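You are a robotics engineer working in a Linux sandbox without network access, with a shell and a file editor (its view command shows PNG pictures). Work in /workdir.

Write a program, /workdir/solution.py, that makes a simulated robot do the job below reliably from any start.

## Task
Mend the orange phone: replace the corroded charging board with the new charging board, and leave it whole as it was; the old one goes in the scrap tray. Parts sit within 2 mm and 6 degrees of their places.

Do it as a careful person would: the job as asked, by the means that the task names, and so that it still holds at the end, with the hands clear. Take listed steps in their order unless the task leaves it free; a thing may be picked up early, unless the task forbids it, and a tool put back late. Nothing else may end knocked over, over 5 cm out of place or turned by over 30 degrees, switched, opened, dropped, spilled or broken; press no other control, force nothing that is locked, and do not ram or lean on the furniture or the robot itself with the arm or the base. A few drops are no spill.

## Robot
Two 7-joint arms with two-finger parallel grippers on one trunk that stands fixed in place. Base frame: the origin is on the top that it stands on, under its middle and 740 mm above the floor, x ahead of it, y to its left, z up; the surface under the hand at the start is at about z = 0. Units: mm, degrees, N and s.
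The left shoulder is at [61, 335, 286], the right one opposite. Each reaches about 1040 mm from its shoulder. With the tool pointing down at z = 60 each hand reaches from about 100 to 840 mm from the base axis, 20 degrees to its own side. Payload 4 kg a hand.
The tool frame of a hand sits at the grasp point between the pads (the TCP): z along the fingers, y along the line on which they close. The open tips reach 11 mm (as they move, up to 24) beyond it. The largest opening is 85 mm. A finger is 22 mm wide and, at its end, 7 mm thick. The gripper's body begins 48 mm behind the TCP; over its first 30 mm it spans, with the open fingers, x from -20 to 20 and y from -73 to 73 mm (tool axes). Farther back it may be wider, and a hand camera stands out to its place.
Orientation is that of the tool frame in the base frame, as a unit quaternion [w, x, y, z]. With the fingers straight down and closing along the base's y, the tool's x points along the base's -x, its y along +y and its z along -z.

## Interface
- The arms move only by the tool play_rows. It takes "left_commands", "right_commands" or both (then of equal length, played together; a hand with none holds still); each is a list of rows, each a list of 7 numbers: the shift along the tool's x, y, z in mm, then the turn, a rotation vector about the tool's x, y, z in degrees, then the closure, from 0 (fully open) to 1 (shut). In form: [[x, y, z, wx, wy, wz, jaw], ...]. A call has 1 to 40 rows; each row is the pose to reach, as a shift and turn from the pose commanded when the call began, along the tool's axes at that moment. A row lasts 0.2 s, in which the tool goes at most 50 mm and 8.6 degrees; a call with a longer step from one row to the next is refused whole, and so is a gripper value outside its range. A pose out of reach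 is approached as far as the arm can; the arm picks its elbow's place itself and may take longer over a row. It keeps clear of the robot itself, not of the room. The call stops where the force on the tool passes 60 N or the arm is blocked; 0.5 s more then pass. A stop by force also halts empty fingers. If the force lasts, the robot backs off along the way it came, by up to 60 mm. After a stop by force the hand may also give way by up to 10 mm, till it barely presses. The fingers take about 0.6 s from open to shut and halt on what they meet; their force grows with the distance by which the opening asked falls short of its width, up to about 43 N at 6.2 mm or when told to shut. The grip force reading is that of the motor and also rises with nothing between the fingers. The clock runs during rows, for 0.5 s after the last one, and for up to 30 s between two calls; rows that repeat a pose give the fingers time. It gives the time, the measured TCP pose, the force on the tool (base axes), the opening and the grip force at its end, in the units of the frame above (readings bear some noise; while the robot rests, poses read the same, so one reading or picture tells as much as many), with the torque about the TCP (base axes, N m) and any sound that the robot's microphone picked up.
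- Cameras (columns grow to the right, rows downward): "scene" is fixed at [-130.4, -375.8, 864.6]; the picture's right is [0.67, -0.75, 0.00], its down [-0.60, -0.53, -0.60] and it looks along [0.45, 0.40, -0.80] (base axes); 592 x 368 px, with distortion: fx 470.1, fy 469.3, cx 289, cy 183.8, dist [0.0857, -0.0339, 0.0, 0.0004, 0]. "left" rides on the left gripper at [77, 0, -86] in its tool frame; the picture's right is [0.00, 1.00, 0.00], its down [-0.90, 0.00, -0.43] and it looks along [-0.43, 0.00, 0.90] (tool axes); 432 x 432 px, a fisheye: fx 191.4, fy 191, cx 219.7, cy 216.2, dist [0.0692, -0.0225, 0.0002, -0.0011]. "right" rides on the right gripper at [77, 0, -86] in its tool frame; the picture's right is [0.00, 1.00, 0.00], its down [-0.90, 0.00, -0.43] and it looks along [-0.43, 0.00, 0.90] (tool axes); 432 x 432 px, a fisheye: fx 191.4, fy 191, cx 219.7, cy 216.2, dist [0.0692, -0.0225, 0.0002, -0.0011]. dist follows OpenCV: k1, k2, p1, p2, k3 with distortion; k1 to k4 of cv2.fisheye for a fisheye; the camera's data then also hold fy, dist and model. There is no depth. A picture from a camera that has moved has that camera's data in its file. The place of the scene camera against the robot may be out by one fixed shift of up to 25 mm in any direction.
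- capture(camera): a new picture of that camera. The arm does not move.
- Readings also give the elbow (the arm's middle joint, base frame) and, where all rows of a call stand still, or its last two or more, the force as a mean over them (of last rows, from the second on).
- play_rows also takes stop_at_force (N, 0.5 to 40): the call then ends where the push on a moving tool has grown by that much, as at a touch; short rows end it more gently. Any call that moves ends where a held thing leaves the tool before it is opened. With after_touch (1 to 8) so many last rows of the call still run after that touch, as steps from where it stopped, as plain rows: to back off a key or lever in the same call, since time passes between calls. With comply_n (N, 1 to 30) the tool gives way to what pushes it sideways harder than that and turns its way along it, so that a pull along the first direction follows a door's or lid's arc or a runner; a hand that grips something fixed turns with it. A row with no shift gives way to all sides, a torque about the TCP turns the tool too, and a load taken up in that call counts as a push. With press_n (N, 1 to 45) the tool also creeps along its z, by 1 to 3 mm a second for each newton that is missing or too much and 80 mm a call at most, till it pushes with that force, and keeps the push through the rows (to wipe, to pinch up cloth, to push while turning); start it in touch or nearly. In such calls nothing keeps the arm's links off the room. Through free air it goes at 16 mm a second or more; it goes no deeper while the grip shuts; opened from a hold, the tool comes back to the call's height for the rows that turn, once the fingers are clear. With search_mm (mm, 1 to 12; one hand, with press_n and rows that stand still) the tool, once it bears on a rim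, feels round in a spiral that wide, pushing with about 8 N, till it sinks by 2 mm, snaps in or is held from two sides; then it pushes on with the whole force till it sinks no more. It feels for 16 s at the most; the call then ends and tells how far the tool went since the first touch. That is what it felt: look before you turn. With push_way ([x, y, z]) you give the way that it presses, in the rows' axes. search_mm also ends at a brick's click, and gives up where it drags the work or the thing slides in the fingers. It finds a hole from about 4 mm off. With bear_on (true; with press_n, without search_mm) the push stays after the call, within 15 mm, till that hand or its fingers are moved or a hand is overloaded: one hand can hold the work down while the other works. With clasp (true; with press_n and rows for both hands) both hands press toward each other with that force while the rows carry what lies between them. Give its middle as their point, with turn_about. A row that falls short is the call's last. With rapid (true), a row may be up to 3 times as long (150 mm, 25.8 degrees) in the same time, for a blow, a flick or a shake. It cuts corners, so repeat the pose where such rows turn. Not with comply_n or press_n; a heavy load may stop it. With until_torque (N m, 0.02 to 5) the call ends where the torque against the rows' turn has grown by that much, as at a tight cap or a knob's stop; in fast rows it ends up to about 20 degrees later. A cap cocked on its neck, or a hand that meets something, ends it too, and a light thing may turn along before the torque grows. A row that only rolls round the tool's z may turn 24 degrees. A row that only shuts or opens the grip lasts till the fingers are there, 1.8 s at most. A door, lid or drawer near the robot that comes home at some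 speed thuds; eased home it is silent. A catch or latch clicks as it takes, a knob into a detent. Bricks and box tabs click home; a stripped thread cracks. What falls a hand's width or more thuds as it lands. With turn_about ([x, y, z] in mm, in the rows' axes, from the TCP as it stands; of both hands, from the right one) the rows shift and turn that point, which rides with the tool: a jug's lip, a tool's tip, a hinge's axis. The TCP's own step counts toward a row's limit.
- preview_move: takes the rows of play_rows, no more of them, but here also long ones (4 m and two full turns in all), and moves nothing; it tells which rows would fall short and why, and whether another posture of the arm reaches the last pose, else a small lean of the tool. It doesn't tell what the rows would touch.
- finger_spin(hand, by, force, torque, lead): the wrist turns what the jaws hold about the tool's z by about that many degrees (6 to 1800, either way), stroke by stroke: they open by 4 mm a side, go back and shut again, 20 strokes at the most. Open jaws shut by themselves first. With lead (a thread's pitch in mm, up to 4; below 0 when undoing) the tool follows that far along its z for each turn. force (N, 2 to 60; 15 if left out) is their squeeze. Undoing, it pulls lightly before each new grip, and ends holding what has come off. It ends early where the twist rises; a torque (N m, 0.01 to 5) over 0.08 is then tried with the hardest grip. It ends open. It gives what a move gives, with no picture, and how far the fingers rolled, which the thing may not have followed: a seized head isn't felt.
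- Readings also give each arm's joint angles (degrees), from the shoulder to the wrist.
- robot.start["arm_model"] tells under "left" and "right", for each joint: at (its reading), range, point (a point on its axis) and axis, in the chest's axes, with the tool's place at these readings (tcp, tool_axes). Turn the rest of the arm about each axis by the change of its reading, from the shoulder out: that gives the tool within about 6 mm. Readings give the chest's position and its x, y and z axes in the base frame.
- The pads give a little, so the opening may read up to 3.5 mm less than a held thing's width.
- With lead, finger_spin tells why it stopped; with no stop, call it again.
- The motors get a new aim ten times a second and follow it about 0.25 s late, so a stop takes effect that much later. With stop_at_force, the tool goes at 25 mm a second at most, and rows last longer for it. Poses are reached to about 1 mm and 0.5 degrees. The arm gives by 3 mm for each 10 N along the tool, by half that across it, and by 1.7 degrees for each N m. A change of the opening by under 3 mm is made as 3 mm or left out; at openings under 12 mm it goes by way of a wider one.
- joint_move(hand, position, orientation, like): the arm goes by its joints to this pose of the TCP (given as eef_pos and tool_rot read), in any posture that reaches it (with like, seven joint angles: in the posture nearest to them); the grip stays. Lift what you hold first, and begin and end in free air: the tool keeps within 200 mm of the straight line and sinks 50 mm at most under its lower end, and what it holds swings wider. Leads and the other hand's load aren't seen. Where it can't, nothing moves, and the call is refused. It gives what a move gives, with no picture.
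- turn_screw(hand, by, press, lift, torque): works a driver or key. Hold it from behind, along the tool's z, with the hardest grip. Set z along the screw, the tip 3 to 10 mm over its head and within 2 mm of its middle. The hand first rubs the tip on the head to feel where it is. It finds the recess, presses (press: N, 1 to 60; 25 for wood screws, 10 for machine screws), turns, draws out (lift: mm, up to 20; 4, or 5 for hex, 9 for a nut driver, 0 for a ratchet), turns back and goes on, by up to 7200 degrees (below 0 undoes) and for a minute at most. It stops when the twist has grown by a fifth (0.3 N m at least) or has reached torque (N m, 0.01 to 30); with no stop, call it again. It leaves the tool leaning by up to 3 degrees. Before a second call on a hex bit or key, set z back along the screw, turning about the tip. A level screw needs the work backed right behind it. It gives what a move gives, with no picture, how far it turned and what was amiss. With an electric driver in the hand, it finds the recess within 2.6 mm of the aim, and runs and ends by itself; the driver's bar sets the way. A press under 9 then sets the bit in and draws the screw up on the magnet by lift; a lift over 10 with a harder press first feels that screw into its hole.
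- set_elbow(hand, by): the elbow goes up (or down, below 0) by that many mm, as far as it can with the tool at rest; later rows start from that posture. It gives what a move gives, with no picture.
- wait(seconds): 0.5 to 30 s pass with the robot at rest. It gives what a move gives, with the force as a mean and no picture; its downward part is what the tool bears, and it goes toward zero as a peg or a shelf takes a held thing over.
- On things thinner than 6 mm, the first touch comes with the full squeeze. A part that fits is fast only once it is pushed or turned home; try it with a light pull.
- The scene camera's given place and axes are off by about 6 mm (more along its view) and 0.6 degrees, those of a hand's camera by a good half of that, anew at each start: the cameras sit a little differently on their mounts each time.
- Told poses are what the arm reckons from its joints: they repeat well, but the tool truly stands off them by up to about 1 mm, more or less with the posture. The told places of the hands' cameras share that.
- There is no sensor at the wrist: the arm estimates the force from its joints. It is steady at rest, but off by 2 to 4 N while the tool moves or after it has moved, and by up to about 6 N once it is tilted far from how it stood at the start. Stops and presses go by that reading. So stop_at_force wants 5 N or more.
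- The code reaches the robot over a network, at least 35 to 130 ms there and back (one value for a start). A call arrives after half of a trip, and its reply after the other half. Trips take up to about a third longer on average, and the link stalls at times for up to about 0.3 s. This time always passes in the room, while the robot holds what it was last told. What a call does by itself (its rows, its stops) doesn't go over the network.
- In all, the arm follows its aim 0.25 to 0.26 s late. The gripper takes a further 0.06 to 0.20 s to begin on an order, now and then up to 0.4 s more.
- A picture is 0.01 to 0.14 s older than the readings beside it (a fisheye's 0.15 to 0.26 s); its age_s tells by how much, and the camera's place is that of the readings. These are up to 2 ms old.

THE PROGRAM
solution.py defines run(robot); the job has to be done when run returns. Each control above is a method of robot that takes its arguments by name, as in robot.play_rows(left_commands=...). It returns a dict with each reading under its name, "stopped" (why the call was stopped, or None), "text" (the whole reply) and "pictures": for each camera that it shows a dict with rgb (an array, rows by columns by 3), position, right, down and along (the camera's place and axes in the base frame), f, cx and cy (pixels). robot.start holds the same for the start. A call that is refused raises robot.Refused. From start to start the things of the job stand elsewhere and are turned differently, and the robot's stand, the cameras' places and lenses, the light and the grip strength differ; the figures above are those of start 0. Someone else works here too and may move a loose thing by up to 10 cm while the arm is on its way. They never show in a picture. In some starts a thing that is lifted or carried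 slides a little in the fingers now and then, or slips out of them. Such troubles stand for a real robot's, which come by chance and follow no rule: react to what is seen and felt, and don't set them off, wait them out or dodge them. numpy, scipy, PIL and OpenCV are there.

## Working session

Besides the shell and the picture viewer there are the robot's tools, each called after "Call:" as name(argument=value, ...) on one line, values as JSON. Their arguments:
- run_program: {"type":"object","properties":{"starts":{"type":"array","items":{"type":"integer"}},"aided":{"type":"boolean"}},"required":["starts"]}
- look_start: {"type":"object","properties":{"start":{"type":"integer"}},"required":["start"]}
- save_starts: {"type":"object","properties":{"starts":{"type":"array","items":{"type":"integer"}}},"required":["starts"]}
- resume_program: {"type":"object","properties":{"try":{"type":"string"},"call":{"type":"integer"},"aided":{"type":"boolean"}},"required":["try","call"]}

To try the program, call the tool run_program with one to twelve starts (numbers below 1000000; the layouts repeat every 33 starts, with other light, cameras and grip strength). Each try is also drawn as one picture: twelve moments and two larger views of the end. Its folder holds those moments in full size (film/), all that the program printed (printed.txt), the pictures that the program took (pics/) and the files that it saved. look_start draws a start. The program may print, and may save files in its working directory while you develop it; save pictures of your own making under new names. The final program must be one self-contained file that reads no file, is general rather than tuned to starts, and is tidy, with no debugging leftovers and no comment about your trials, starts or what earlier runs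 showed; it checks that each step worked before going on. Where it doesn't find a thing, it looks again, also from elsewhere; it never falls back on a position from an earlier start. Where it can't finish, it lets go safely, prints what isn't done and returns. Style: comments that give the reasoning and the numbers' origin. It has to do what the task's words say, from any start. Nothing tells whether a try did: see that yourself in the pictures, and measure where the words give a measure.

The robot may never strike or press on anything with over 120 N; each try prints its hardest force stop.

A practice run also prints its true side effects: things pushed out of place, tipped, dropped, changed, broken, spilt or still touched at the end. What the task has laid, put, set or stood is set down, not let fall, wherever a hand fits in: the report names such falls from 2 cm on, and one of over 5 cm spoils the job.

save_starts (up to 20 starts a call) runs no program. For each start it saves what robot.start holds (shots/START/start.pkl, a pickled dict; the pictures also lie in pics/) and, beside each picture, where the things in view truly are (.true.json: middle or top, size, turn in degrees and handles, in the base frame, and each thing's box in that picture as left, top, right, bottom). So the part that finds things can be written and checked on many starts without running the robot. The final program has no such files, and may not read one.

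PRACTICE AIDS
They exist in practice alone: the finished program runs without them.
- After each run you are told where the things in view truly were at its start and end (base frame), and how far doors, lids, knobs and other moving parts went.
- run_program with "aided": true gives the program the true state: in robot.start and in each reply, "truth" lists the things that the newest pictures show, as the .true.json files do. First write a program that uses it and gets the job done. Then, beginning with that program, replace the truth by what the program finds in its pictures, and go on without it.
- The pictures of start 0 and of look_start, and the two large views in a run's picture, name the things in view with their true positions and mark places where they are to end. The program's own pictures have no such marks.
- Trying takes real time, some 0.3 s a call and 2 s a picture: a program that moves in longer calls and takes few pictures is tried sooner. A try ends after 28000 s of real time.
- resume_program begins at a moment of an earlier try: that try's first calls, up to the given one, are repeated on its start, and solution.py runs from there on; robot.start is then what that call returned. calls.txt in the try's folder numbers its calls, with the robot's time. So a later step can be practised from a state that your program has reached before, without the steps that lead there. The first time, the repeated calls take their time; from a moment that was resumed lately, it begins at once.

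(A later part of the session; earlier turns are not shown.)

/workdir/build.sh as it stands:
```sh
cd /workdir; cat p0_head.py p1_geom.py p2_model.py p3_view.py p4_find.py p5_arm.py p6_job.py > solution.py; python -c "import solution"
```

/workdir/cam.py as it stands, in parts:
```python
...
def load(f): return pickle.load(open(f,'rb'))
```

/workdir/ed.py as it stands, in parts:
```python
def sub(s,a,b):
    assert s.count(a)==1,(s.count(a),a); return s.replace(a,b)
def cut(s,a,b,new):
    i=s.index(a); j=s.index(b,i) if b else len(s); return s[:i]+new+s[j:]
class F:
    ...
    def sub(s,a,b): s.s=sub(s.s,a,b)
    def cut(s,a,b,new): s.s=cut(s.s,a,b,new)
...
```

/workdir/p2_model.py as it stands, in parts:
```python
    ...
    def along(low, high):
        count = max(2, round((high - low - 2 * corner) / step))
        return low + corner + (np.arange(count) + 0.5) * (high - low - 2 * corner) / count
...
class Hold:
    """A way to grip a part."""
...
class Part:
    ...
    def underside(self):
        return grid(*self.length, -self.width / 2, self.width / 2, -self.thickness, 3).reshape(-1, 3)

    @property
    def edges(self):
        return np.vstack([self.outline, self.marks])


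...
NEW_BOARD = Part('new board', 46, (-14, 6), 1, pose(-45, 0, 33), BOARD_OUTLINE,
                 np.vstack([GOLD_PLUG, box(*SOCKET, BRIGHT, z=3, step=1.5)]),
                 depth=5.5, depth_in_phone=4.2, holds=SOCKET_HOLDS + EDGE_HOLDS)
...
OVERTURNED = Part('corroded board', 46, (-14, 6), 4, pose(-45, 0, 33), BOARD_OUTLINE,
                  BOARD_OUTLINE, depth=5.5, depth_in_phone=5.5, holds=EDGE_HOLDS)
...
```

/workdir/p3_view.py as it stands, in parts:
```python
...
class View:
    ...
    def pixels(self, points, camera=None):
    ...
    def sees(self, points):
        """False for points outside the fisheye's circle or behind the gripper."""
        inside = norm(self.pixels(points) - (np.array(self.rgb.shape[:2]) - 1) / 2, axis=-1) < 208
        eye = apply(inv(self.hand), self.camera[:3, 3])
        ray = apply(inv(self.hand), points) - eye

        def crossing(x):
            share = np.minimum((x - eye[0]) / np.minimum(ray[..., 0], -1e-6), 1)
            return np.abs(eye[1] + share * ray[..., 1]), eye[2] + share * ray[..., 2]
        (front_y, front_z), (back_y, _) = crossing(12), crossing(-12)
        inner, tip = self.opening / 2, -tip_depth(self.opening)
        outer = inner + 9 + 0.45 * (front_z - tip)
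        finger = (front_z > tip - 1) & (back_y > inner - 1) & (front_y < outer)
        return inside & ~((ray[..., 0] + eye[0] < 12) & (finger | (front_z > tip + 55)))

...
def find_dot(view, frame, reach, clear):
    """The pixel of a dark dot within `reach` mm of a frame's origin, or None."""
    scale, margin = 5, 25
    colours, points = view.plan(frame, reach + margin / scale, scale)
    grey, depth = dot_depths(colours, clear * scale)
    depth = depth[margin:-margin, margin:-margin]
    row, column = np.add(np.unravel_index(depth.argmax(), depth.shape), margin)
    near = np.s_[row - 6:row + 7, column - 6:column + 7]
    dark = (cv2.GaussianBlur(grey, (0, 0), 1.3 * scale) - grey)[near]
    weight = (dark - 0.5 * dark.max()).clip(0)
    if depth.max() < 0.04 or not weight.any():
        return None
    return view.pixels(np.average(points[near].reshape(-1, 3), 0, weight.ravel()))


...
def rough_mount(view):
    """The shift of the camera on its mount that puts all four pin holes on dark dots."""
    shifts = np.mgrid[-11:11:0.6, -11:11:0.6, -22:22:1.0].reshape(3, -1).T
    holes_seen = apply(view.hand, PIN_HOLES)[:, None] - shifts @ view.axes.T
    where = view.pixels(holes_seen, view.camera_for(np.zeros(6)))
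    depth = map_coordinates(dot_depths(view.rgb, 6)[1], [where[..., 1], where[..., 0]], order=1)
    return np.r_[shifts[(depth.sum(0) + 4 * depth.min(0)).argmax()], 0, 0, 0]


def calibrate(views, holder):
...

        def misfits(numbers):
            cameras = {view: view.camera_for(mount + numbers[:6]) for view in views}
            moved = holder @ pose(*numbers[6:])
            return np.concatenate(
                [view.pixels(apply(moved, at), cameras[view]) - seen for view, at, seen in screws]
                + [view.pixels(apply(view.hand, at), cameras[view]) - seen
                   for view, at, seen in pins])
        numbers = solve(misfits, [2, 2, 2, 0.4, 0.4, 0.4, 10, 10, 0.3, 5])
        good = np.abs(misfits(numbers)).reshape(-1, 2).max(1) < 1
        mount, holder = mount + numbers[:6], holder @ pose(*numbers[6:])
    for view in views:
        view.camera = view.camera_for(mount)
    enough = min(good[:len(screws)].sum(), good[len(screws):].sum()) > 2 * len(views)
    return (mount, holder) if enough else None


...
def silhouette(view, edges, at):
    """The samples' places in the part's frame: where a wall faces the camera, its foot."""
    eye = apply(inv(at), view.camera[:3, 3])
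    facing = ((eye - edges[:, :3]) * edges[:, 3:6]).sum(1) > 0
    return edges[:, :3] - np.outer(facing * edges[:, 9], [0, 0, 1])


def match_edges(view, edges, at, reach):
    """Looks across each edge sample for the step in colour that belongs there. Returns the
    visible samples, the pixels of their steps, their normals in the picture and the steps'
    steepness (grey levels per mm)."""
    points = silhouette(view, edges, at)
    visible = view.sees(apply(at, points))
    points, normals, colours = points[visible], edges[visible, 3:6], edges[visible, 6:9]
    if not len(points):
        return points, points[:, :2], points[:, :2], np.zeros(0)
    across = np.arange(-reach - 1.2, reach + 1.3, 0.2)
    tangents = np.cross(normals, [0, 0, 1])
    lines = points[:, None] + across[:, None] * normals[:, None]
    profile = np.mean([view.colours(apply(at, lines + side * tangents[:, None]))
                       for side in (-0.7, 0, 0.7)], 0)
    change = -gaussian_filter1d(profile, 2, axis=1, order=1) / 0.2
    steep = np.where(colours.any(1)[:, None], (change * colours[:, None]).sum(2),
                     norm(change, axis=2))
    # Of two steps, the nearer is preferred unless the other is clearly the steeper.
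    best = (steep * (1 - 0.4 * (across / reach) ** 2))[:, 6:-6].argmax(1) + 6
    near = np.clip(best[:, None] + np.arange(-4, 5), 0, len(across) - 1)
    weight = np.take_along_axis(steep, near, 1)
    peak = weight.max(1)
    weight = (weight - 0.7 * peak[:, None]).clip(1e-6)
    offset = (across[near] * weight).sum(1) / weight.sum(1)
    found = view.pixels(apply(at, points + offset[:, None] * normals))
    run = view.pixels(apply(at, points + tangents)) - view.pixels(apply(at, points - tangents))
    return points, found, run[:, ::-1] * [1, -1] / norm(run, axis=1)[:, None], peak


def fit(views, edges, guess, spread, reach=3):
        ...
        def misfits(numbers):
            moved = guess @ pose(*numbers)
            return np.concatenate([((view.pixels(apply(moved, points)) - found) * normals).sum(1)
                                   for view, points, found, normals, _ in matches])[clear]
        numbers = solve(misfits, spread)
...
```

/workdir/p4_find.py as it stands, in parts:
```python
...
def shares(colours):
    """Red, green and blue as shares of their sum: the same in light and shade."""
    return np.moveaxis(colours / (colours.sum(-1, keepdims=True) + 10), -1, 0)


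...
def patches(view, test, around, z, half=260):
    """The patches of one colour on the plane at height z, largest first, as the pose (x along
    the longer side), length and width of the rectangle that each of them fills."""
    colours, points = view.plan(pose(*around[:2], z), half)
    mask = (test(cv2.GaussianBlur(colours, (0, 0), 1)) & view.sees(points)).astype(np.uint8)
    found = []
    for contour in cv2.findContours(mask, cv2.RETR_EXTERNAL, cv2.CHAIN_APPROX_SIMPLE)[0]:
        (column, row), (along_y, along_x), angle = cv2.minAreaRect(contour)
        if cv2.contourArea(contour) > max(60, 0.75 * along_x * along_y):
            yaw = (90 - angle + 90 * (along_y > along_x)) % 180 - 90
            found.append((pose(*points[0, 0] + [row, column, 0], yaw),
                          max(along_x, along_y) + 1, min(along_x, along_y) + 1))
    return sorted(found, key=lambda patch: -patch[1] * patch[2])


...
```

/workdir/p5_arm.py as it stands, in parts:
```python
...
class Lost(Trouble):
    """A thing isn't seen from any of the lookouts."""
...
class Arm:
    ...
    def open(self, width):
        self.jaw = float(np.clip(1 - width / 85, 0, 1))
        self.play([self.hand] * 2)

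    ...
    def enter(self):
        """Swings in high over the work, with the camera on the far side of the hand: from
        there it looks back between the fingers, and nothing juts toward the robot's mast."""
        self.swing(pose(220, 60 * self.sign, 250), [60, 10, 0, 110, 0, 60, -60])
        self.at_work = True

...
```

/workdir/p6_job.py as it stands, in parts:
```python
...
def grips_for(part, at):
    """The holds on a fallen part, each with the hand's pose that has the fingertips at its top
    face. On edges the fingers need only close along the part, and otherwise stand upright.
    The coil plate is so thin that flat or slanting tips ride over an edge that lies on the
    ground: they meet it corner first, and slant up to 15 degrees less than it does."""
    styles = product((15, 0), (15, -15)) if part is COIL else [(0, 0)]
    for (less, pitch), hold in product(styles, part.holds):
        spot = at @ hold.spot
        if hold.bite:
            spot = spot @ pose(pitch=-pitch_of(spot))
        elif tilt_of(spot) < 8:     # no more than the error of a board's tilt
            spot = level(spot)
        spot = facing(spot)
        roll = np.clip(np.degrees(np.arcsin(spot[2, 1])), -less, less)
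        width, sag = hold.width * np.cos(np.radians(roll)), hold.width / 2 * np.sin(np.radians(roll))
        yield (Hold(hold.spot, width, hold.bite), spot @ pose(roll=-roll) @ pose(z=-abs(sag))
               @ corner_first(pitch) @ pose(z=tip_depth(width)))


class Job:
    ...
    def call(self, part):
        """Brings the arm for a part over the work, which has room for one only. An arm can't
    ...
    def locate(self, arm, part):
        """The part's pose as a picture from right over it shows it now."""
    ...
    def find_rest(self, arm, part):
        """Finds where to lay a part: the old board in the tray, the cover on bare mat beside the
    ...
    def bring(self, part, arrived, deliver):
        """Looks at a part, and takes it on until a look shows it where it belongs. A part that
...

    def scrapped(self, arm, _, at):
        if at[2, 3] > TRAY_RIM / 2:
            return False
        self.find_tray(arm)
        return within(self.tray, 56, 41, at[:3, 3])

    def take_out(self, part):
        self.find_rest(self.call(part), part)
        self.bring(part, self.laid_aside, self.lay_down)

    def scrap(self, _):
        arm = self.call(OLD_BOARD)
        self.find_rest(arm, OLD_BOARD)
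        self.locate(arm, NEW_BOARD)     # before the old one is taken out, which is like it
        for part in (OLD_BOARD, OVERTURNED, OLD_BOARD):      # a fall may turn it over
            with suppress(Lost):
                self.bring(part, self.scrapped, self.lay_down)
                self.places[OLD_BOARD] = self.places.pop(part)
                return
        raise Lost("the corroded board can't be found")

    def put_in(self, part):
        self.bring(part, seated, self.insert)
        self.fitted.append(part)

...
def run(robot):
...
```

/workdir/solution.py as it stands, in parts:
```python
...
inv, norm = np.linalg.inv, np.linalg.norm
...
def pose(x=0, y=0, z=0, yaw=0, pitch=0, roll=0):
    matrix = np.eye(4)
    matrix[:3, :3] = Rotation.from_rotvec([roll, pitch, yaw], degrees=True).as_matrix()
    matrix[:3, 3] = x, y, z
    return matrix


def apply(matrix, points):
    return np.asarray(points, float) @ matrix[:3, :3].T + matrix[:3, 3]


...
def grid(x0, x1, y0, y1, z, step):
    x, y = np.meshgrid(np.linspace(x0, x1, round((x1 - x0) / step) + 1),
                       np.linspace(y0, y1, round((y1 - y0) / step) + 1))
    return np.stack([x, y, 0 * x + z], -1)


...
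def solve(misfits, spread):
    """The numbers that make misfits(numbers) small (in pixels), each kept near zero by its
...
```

```bash
cd /workdir && cp -r p?_*.py /tmp/ && cat > /tmp/e.py <<'E'
from ed import *
with F('p2_model.py') as f:
    f.sub("""        return grid(*self.length, -self.width / 2, self.width / 2, -self.thickness, 3).reshape(-1, 3)
""","""        half = self.width / 2
        return grid(*self.length, -half, half, -self.thickness, 3).reshape(-1, 3)
""")
with F('p3_view.py') as f:
    f.sub('''        """False for points outside the fisheye's circle or behind the gripper."""
''','''        """False for points behind the gripper, whose fingers reach 11 mm to either side of its
        middle, or within 8 px of the rim of the fisheye's circle."""
''')
    f.sub('''    """The pixel of a dark dot within `reach` mm of a frame's origin, or None."""
''','''    """The pixel of a dark dot within `reach` mm of a frame's origin, or None. To stand out of
    the grain, a dot has to be 4 % darker than its surroundings."""
''')
    f.sub('''    """The shift of the camera on its mount that puts all four pin holes on dark dots."""
''','''    """The shift of the camera on its mount that puts all four pin holes on dark dots. It is
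    looked for up to three times the stated error, and twice as far along the view."""
''')
    f.sub("""            moved = holder @ pose(*numbers[6:])
            return np.concatenate(
                [view.pixels(apply(moved, at), cameras[view]) - seen for view, at, seen in screws]
""","""            plate = holder @ pose(*numbers[6:])
            return np.concatenate(
                [view.pixels(apply(plate, at), cameras[view]) - seen for view, at, seen in screws]
""")
    f.sub("""        numbers = solve(misfits, [2, 2, 2, 0.4, 0.4, 0.4, 10, 10, 0.3, 5])
""","""        # The spreads: the camera's shift and turn, then the holder's x, y, height and heading.
        numbers = solve(misfits, [2, 2, 2, 0.4, 0.4, 0.4, 10, 10, 0.3, 5])
""")
    f.sub("""    facing = ((eye - edges[:, :3]) * edges[:, 3:6]).sum(1) > 0
    return edges[:, :3] - np.outer(facing * edges[:, 9], [0, 0, 1])
""","""    wall_shows = ((eye - edges[:, :3]) * edges[:, 3:6]).sum(1) > 0
    return edges[:, :3] - np.outer(wall_shows * edges[:, 9], [0, 0, 1])
""")
    f.sub("""    run = view.pixels(apply(at, points + tangents)) - view.pixels(apply(at, points - tangents))
    return points, found, run[:, ::-1] * [1, -1] / norm(run, axis=1)[:, None], peak
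""","""    along = view.pixels(apply(at, points + tangents)) - view.pixels(apply(at, points - tangents))
    return points, found, along[:, ::-1] * [1, -1] / norm(along, axis=1)[:, None], peak
""")
    f.sub("""            moved = guess @ pose(*numbers)
            return np.concatenate([((view.pixels(apply(moved, points)) - found) * normals).sum(1)
""","""            frame = guess @ pose(*numbers)
            return np.concatenate([((view.pixels(apply(frame, points)) - found) * normals).sum(1)
""")
with F('p4_find.py') as f:
    f.sub('''    """Red, green and blue as shares of their sum: the same in light and shade."""
''','''    """Red, green and blue as shares of their sum: the same in light and shade. The bounds in
    the tests below lie between a thing's own shares and those of the things most like it."""
''')
    f.sub('''    the longer side), length and width of the rectangle that each of them fills."""
''','''    the longer side), length and width of the rectangle that each of them fills. Specks, and
    shapes that fill less than three quarters of their rectangle, are left out."""
''')
with F('p5_arm.py') as f:
    f.sub('''        there it looks back between the fingers, and nothing juts toward the robot's mast."""
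''','''        there it looks back between the fingers, and nothing juts toward the robot's mast. The
        posture keeps the elbow up and leaves the wrist a quarter turn either way."""
''')
with F('p6_job.py') as f:
    f.sub("""        width, sag = hold.width * np.cos(np.radians(roll)), hold.width / 2 * np.sin(np.radians(roll))
        yield (Hold(hold.spot, width, hold.bite), spot @ pose(roll=-roll) @ pose(z=-abs(sag))
""","""        width = hold.width * np.cos(np.radians(roll))
        sag = hold.width / 2 * np.sin(np.radians(abs(roll)))
        yield (Hold(hold.spot, width, hold.bite), spot @ pose(roll=-roll) @ pose(z=-sag)
""")
    f.cut("""    def scrap(self, _):""","""    def put_in(""","""    def scrap(self, board):
        arm = self.call(board)
        self.find_rest(arm, board)
        self.locate(arm, NEW_BOARD)     # before the old one is taken out, which is like it
        for part in (board, OVERTURNED, board):      # a fall may turn it over
            with suppress(Lost):
                self.bring(part, self.scrapped, self.lay_down)
                self.places[board] = self.places.pop(part)
                return
        raise Lost(f"the {board.name} can't be found")

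""")
    f.sub("""    def take_out(self, part):
""","""    def take_out(self, part):
        \"\"\"Finds a place for a part before it is gripped, so that it is held but briefly.\"\"\"
""")
    f.sub("""    def scrapped(self, arm, _, at):
""","""    def scrapped(self, arm, _, at):
        \"\"\"Whether the board lies on the tray's floor, inside its walls.\"\"\"
""")
E
python /tmp/e.py; sh build.sh; awk 'length>100{print FILENAME": "FNR": "length}' p?_*.py; python - <<'E'
import pickle,glob
s=pickle.load(open(glob.glob('/workdir/shots/*/start.pkl')[0],'rb'))
for side in ('left','right'): print([j['range'] for j in s['arm_model'][side]['joints']] if 'joints' in s['arm_model'][side] else s['arm_model'][side])
E
wc solution.py
```

```text
{'at': [22.46, 26.82, -19.61, 79.19, 8.94, 75.53, 137.68], 'range': [[-175.0, 175.0], [-126.0, 126.0], [-175.0, 175.0], [2.0, 145.0], [-175.0, 175.0], [-117.0, 117.0], [-175.0, 175.0]], 'point': [[60.0, 330.0, -128.3], [62.1, 335.0, 0.0], [152.2, 304.6, 187.8], [235.8, 263.5, 376.5], [380.9, 122.7, 325.4], [456.6, 53.5, 298.9], [456.3, 53.2, 131.4]], 'axis': [[0.0, 0.0, -1.0], [0.3821, 0.9241, 0.0], [0.4169, -0.1724, 0.8925], [0.6367, 0.7561, -0.1514], [0.7154, -0.6525, -0.25], [0.6737, 0.739, -0.001], [-0.0007, -0.0007, -1.0]], 'slides': [False, False, False, False, False, False, False], 'tcp': [456.2, 53.1, -10.6], 'tool_axes': [[-1.0, 0.0006, 0.0007], [0.0006, 1.0, -0.0007], [-0.0007, -0.0007, -1.0]]}
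{'at': [119.26, -40.62, 77.22, 97.13, 39.49, 92.8, 136.37], 'range': [[-175.0, 175.0], [-126.0, 126.0], [-175.0, 175.0], [2.0, 145.0], [-175.0, 175.0], [-117.0, 117.0], [-175.0, 175.0]], 'point': [[60.0, -330.0, -128.3], [64.7, -327.4, 0.0], [137.2, -443.8, 159.7], [200.6, -559.8, 323.5], [347.8, -412.8, 337.6], [424.3, -339.7, 342.8], [424.2, -339.7, 175.3]], 'axis': [[0.0, 0.0, 1.0], [-0.8724, -0.4888, 0.0], [-0.3182, 0.568, -0.759], [-0.5547, 0.5377, 0.6349], [-0.7233, -0.6888, -0.0486], [-0.6896, 0.7242, -0.0003], [-0.0001, 0.0004, 1.0]], 'slides': [False, False, False, False, False, False, False], 'tcp': [424.2, -339.7, 33.3], 'tool_axes': [[-1.0, 0.0006, -0.0001], [0.0006, 1.0, -0.0004], [0.0001, -0.0004, -1.0]]}
 1293  8554 63858 solution.py
```

Call:
run_program(starts=[100,101,102,103,104,105,106,107,108,109,110,111])

```text
start 100: the program ran to its end; ended at 407 s after 222 calls; force stops 0; side effects: none; picture: runs/069_start100/film.png
truly, at the start (base frame, mm): new charging board middle [40.0, -163.0, 15.0], turned -119.0 degrees; phone body middle [187.0, -40.0, 31.0], turned -90.0 degrees; orange back cover middle [187.0, -40.0, 34.0], turned -90.0 degrees; scrap tray top [237.0, -215.0, 4.0], turned -90.0 degrees; leaflet middle [449.0, -47.0, 133.0], turned -78.0 degrees; parts board middle [177.0, 145.0, 7.0], turned -90.0 degrees; scrap tray middle [237.0, -215.0, 12.0], turned -90.0 degrees
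truly, at the end (base frame, mm): rugged phone battery middle [184.0, -40.0, 32.0], turned -90.0 degrees; new charging board middle [139.0, -40.0, 34.0], turned -90.0 degrees; loudspeaker box middle [142.0, -40.0, 35.0], turned -90.0 degrees; coil plate middle [177.0, -40.0, 38.0], turned -90.0 degrees; phone body middle [187.0, -40.0, 31.0], turned -90.0 degrees; orange back cover middle [187.0, -40.0, 34.0], turned -90.0 degrees; corroded charging board middle [234.0, -215.0, 6.0], turned -90.0 degrees; scrap tray top [237.0, -215.0, 4.0], turned -90.0 degrees; scrap tray middle [237.0, -215.0, 12.0], turned -90.0 degrees; leaflet middle [449.0, -47.0, 133.0], turned -78.0 degrees; parts board middle [177.0, 145.0, 7.0], turned -90.0 degrees
The phone is mended.

start 101: the program ran to its end; ended at 422 s after 227 calls; force stops 0; side effects: none; picture: runs/069_start101/film.png
truly, at the start (base frame, mm): new charging board middle [118.0, -176.0, 15.0], turned -83.0 degrees; phone body middle [187.0, -40.0, 31.0], turned -90.0 degrees; orange back cover middle [187.0, -40.0, 34.0], turned -90.0 degrees; scrap tray top [237.0, -215.0, 4.0], turned -90.0 degrees; leaflet middle [474.0, -70.0, 133.0], turned -89.0 degrees; parts board middle [177.0, 145.0, 7.0], turned -90.0 degrees; scrap tray middle [237.0, -215.0, 12.0], turned -90.0 degrees; parts board middle [118.0, -176.0, 7.0], turned -83.0 degrees
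truly, at the end (base frame, mm): rugged phone battery middle [184.0, -40.0, 32.0], turned -90.0 degrees; new charging board middle [138.0, -40.0, 34.0], turned -89.0 degrees; loudspeaker box middle [142.0, -40.0, 35.0], turned -90.0 degrees; coil plate middle [177.0, -40.0, 38.0], turned -90.0 degrees; phone body middle [187.0, -40.0, 31.0], turned -90.0 degrees; orange back cover middle [187.0, -40.0, 34.0], turned -90.0 degrees; corroded charging board middle [232.0, -214.0, 6.0], turned -90.0 degrees; scrap tray top [237.0, -215.0, 4.0], turned -90.0 degrees; leaflet middle [474.0, -70.0, 133.0], turned -89.0 degrees; scrap tray middle [237.0, -215.0, 12.0], turned -90.0 degrees; parts board middle [177.0, 145.0, 7.0], turned -90.0 degrees; parts board middle [118.0, -176.0, 7.0], turned -83.0 degrees
The phone is mended.

start 102: the program ran to its end; ended at 422 s after 223 calls; force stops 0; side effects: none; picture: runs/069_start102/film.png
truly, at the start (base frame, mm): new charging board middle [76.0, -189.0, 15.0], turned -72.0 degrees; phone body middle [187.0, -40.0, 31.0], turned -90.0 degrees; orange back cover middle [187.0, -40.0, 34.0], turned -90.0 degrees; scrap tray top [237.0, -215.0, 4.0], turned -90.0 degrees; leaflet middle [483.0, -155.0, 133.0], turned -103.0 degrees; scrap tray middle [237.0, -215.0, 12.0], turned -90.0 degrees
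truly, at the end (base frame, mm): rugged phone battery middle [184.0, -40.0, 32.0], turned -90.0 degrees; new charging board middle [137.0, -40.0, 34.0], turned -90.0 degrees; loudspeaker box middle [141.0, -40.0, 35.0], turned -90.0 degrees; coil plate middle [178.0, -40.0, 38.0], turned -90.0 degrees; phone body middle [187.0, -40.0, 31.0], turned -90.0 degrees; orange back cover middle [187.0, -40.0, 34.0], turned -90.0 degrees; corroded charging board middle [232.0, -214.0, 6.0], turned -90.0 degrees; scrap tray top [237.0, -215.0, 4.0], turned -90.0 degrees; leaflet middle [483.0, -155.0, 133.0], turned -103.0 degrees; scrap tray middle [237.0, -215.0, 12.0], turned -90.0 degrees; parts board middle [177.0, 145.0, 7.0], turned -90.0 degrees
The phone is mended.

start 103: the program ran to its end; ended at 425 s after 238 calls; force stops 0; side effects: none; picture: runs/069_start103/film.png
truly, at the start (base frame, mm): new charging board middle [82.0, -173.0, 15.0], turned -94.0 degrees; phone body middle [187.0, -40.0, 31.0], turned -90.0 degrees; orange back cover middle [187.0, -40.0, 34.0], turned -90.0 degrees; scrap tray top [237.0, -215.0, 4.0], turned -90.0 degrees; leaflet middle [432.0, -110.0, 133.0], turned -93.0 degrees; scrap tray middle [237.0, -215.0, 12.0], turned -90.0 degrees
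truly, at the end (base frame, mm): rugged phone battery middle [184.0, -40.0, 32.0], turned -90.0 degrees; new charging board middle [139.0, -40.0, 34.0], turned -90.0 degrees; loudspeaker box middle [142.0, -39.0, 35.0], turned -90.0 degrees; coil plate middle [177.0, -40.0, 38.0], turned -90.0 degrees; phone body middle [187.0, -40.0, 31.0], turned -90.0 degrees; orange back cover middle [187.0, -40.0, 34.0], turned -90.0 degrees; corroded charging board middle [232.0, -214.0, 6.0], turned -90.0 degrees; scrap tray top [237.0, -215.0, 4.0], turned -90.0 degrees; leaflet middle [432.0, -110.0, 133.0], turned -93.0 degrees; scrap tray middle [237.0, -215.0, 12.0], turned -90.0 degrees; parts board middle [177.0, 145.0, 7.0], turned -90.0 degrees
The phone is mended.

start 104: the program ran to its end; ended at 435 s after 240 calls; force stops 0; side effects: none; picture: runs/069_start104/film.png
truly, at the start (base frame, mm): new charging board middle [59.0, -208.0, 15.0], turned -109.0 degrees; phone body middle [187.0, -40.0, 31.0], turned -90.0 degrees; orange back cover middle [187.0, -40.0, 34.0], turned -90.0 degrees; scrap tray top [237.0, -215.0, 4.0], turned -90.0 degrees; leaflet middle [471.0, -124.0, 133.0], turned -101.0 degrees; scrap tray middle [237.0, -215.0, 12.0], turned -90.0 degrees
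truly, at the end (base frame, mm): rugged phone battery middle [184.0, -40.0, 32.0], turned -90.0 degrees; new charging board middle [138.0, -40.0, 34.0], turned -90.0 degrees; loudspeaker box middle [142.0, -40.0, 35.0], turned -90.0 degrees; coil plate middle [177.0, -39.0, 38.0], turned -90.0 degrees; phone body middle [187.0, -40.0, 31.0], turned -90.0 degrees; orange back cover middle [187.0, -40.0, 34.0], turned -90.0 degrees; corroded charging board middle [234.0, -215.0, 6.0], turned -90.0 degrees; scrap tray top [237.0, -215.0, 4.0], turned -90.0 degrees; leaflet middle [471.0, -124.0, 133.0], turned -101.0 degrees; scrap tray middle [237.0, -215.0, 12.0], turned -90.0 degrees; parts board middle [177.0, 145.0, 7.0], turned -90.0 degrees
The phone is mended.

start 105: the program ran to its end; ended at 440 s after 248 calls; force stops 0; side effects: none; picture: runs/069_start105/film.png
truly, at the start (base frame, mm): new charging board middle [77.0, -185.0, 15.0], turned -77.0 degrees; phone body middle [187.0, -40.0, 31.0], turned -90.0 degrees; orange back cover middle [187.0, -40.0, 34.0], turned -90.0 degrees; scrap tray top [237.0, -215.0, 4.0], turned -90.0 degrees; leaflet middle [450.0, -150.0, 133.0], turned -74.0 degrees
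truly, at the end (base frame, mm): rugged phone battery middle [184.0, -40.0, 32.0], turned -90.0 degrees; new charging board middle [138.0, -40.0, 34.0], turned -90.0 degrees; loudspeaker box middle [142.0, -40.0, 35.0], turned -90.0 degrees; coil plate middle [177.0, -40.0, 38.0], turned -90.0 degrees; phone body middle [187.0, -40.0, 31.0], turned -90.0 degrees; orange back cover middle [187.0, -40.0, 34.0], turned -90.0 degrees; corroded charging board middle [233.0, -214.0, 6.0], turned -90.0 degrees; scrap tray top [237.0, -215.0, 4.0], turned -90.0 degrees; leaflet middle [450.0, -150.0, 133.0], turned -74.0 degrees; scrap tray middle [237.0, -215.0, 12.0], turned -90.0 degrees; parts board middle [177.0, 145.0, 7.0], turned -90.0 degrees
loudspeaker box: the board under it comes along
The phone is mended.

start 106: the program ran to its end; ended at 414 s after 222 calls; force stops 0; side effects: none; picture: runs/069_start106/film.png
truly, at the start (base frame, mm): new charging board middle [49.0, -167.0, 15.0], turned -90.0 degrees; phone body middle [187.0, -40.0, 31.0], turned -90.0 degrees; orange back cover middle [187.0, -40.0, 34.0], turned -90.0 degrees; scrap tray top [224.0, -170.0, 4.0], turned 102.0 degrees; leaflet middle [466.0, -113.0, 133.0], turned -73.0 degrees; scrap tray middle [224.0, -170.0, 12.0], turned 102.0 degrees
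truly, at the end (base frame, mm): rugged phone battery middle [184.0, -40.0, 32.0], turned -90.0 degrees; new charging board middle [139.0, -39.0, 34.0], turned -90.0 degrees; loudspeaker box middle [143.0, -40.0, 35.0], turned -90.0 degrees; coil plate middle [178.0, -40.0, 38.0], turned -91.0 degrees; phone body middle [187.0, -40.0, 31.0], turned -90.0 degrees; orange back cover middle [187.0, -40.0, 34.0], turned -90.0 degrees; corroded charging board middle [220.0, -169.0, 6.0], turned -90.0 degrees; scrap tray top [224.0, -170.0, 4.0], turned 102.0 degrees; leaflet middle [466.0, -113.0, 133.0], turned -73.0 degrees; scrap tray middle [224.0, -170.0, 12.0], turned 102.0 degrees; parts board middle [177.0, 145.0, 7.0], turned -90.0 degrees
The phone is mended.

start 107: the program ran to its end; ended at 456 s after 253 calls; force stops 0; side effects: none; picture: runs/069_start107/film.png
truly, at the start (base frame, mm): new charging board middle [99.0, -193.0, 15.0], turned -99.0 degrees; phone body middle [187.0, -40.0, 31.0], turned -90.0 degrees; orange back cover middle [187.0, -40.0, 34.0], turned -90.0 degrees; scrap tray top [237.0, -215.0, 4.0], turned -90.0 degrees; leaflet middle [474.0, -77.0, 133.0], turned -92.0 degrees; scrap tray middle [237.0, -215.0, 12.0], turned -90.0 degrees
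truly, at the end (base frame, mm): rugged phone battery middle [184.0, -40.0, 32.0], turned -90.0 degrees; new charging board middle [139.0, -40.0, 34.0], turned -90.0 degrees; loudspeaker box middle [143.0, -39.0, 35.0], turned -90.0 degrees; coil plate middle [178.0, -40.0, 38.0], turned -90.0 degrees; phone body middle [187.0, -40.0, 31.0], turned -90.0 degrees; orange back cover middle [187.0, -40.0, 34.0], turned -90.0 degrees; corroded charging board middle [233.0, -218.0, 6.0], turned -91.0 degrees; scrap tray top [237.0, -215.0, 4.0], turned -90.0 degrees; leaflet middle [474.0, -77.0, 133.0], turned -92.0 degrees; scrap tray middle [237.0, -215.0, 12.0], turned -90.0 degrees; parts board middle [177.0, 145.0, 7.0], turned -90.0 degrees
corroded board: stopped in row 10 (left hand): the held thing left the tool; the commanded pose is now the measured one
corroded board: stopped in row 1 (left hand): the held thing left the tool; the commanded pose is now the measured one
The phone is mended.

start 108: the program ran to its end; ended at 399 s after 211 calls; force stops 0; side effects: none; picture: runs/069_start108/film.png
truly, at the start (base frame, mm): new charging board middle [80.0, -191.0, 15.0], turned -110.0 degrees; phone body middle [187.0, -40.0, 31.0], turned -90.0 degrees; orange back cover middle [187.0, -40.0, 34.0], turned -90.0 degrees; scrap tray top [237.0, -215.0, 4.0], turned -90.0 degrees; leaflet middle [476.0, -60.0, 133.0], turned -99.0 degrees; scrap tray middle [237.0, -215.0, 12.0], turned -90.0 degrees
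truly, at the end (base frame, mm): rugged phone battery middle [184.0, -40.0, 32.0], turned -90.0 degrees; new charging board middle [138.0, -40.0, 34.0], turned -90.0 degrees; loudspeaker box middle [142.0, -40.0, 35.0], turned -90.0 degrees; coil plate middle [178.0, -40.0, 38.0], turned -89.0 degrees; phone body middle [187.0, -40.0, 31.0], turned -90.0 degrees; orange back cover middle [187.0, -40.0, 34.0], turned -90.0 degrees; corroded charging board middle [233.0, -214.0, 6.0], turned -90.0 degrees; scrap tray top [237.0, -215.0, 4.0], turned -90.0 degrees; scrap tray middle [237.0, -215.0, 12.0], turned -90.0 degrees; leaflet middle [476.0, -60.0, 133.0], turned -99.0 degrees; parts board middle [177.0, 145.0, 7.0], turned -90.0 degrees
The phone is mended.

start 109: the program ran to its end; ended at 395 s after 222 calls; force stops 0; side effects: none; picture: runs/069_start109/film.png
truly, at the start (base frame, mm): new charging board middle [87.0, -158.0, 15.0], turned -90.0 degrees; phone body middle [187.0, 10.0, 31.0], turned -90.0 degrees; orange back cover middle [187.0, 10.0, 34.0], turned -90.0 degrees; scrap tray top [245.0, -115.0, 4.0], turned 157.0 degrees; leaflet middle [482.0, -3.0, 133.0], turned -98.0 degrees; parts board middle [177.0, 195.0, 7.0], turned -90.0 degrees; scrap tray middle [245.0, -115.0, 12.0], turned 157.0 degrees
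truly, at the end (base frame, mm): rugged phone battery middle [184.0, 10.0, 32.0], turned -90.0 degrees; new charging board middle [138.0, 10.0, 34.0], turned -90.0 degrees; loudspeaker box middle [142.0, 10.0, 35.0], turned -90.0 degrees; coil plate middle [178.0, 10.0, 38.0], turned -90.0 degrees; phone body middle [187.0, 10.0, 31.0], turned -90.0 degrees; orange back cover middle [187.0, 10.0, 34.0], turned -90.0 degrees; corroded charging board middle [241.0, -114.0, 6.0], turned -90.0 degrees; scrap tray top [245.0, -115.0, 4.0], turned 157.0 degrees; parts board middle [177.0, 195.0, 7.0], turned -90.0 degrees; scrap tray middle [245.0, -115.0, 12.0], turned 157.0 degrees; leaflet middle [482.0, -3.0, 133.0], turned -98.0 degrees
The phone is mended.

start 110: the program ran to its end; ended at 430 s after 229 calls; force stops 0; side effects: none; picture: runs/069_start110/film.png
truly, at the start (base frame, mm): new charging board middle [135.0, -167.0, 15.0], turned -89.0 degrees; phone body middle [187.0, -40.0, 31.0], turned -90.0 degrees; orange back cover middle [187.0, -40.0, 34.0], turned -90.0 degrees; scrap tray top [237.0, -215.0, 4.0], turned -90.0 degrees; leaflet middle [466.0, -135.0, 133.0], turned -97.0 degrees; scrap tray middle [237.0, -215.0, 12.0], turned -90.0 degrees
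truly, at the end (base frame, mm): rugged phone battery middle [184.0, -40.0, 32.0], turned -90.0 degrees; new charging board middle [138.0, -40.0, 34.0], turned -90.0 degrees; loudspeaker box middle [141.0, -40.0, 35.0], turned -90.0 degrees; coil plate middle [177.0, -40.0, 38.0], turned -90.0 degrees; phone body middle [187.0, -40.0, 31.0], turned -90.0 degrees; orange back cover middle [187.0, -40.0, 34.0], turned -90.0 degrees; corroded charging board middle [232.0, -215.0, 6.0], turned -90.0 degrees; scrap tray top [237.0, -215.0, 4.0], turned -90.0 degrees; leaflet middle [466.0, -135.0, 133.0], turned -97.0 degrees; scrap tray middle [237.0, -215.0, 12.0], turned -90.0 degrees; parts board middle [177.0, 145.0, 7.0], turned -90.0 degrees; parts board middle [135.0, -167.0, 7.0], turned -89.0 degrees
The phone is mended.

start 111: the program ran to its end; ended at 455 s after 263 calls; force stops 0; side effects: none; picture: runs/069_start111/film.png
truly, at the start (base frame, mm): new charging board middle [47.0, -138.0, 15.0], turned -104.0 degrees; phone body middle [187.0, 10.0, 31.0], turned -90.0 degrees; orange back cover middle [187.0, 10.0, 34.0], turned -90.0 degrees; scrap tray top [247.0, -109.0, 4.0], turned -161.0 degrees; leaflet middle [481.0, -110.0, 133.0], turned -92.0 degrees; scrap tray middle [247.0, -109.0, 12.0], turned -161.0 degrees; parts board middle [177.0, 195.0, 7.0], turned -90.0 degrees
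truly, at the end (base frame, mm): rugged phone battery middle [184.0, 10.0, 32.0], turned -90.0 degrees; new charging board middle [138.0, 10.0, 34.0], turned -90.0 degrees; loudspeaker box middle [143.0, 11.0, 35.0], turned -90.0 degrees; coil plate middle [178.0, 10.0, 38.0], turned -90.0 degrees; phone body middle [187.0, 10.0, 31.0], turned -90.0 degrees; orange back cover middle [187.0, 10.0, 34.0], turned -90.0 degrees; corroded charging board middle [243.0, -109.0, 6.0], turned -90.0 degrees; scrap tray top [247.0, -109.0, 4.0], turned -161.0 degrees; leaflet middle [481.0, -110.0, 133.0], turned -92.0 degrees; parts board middle [177.0, 195.0, 7.0], turned -90.0 degrees; scrap tray middle [247.0, -109.0, 12.0], turned -161.0 degrees
loudspeaker box: the board under it comes along
loudspeaker box: the board under it comes along
The phone is mended.
```

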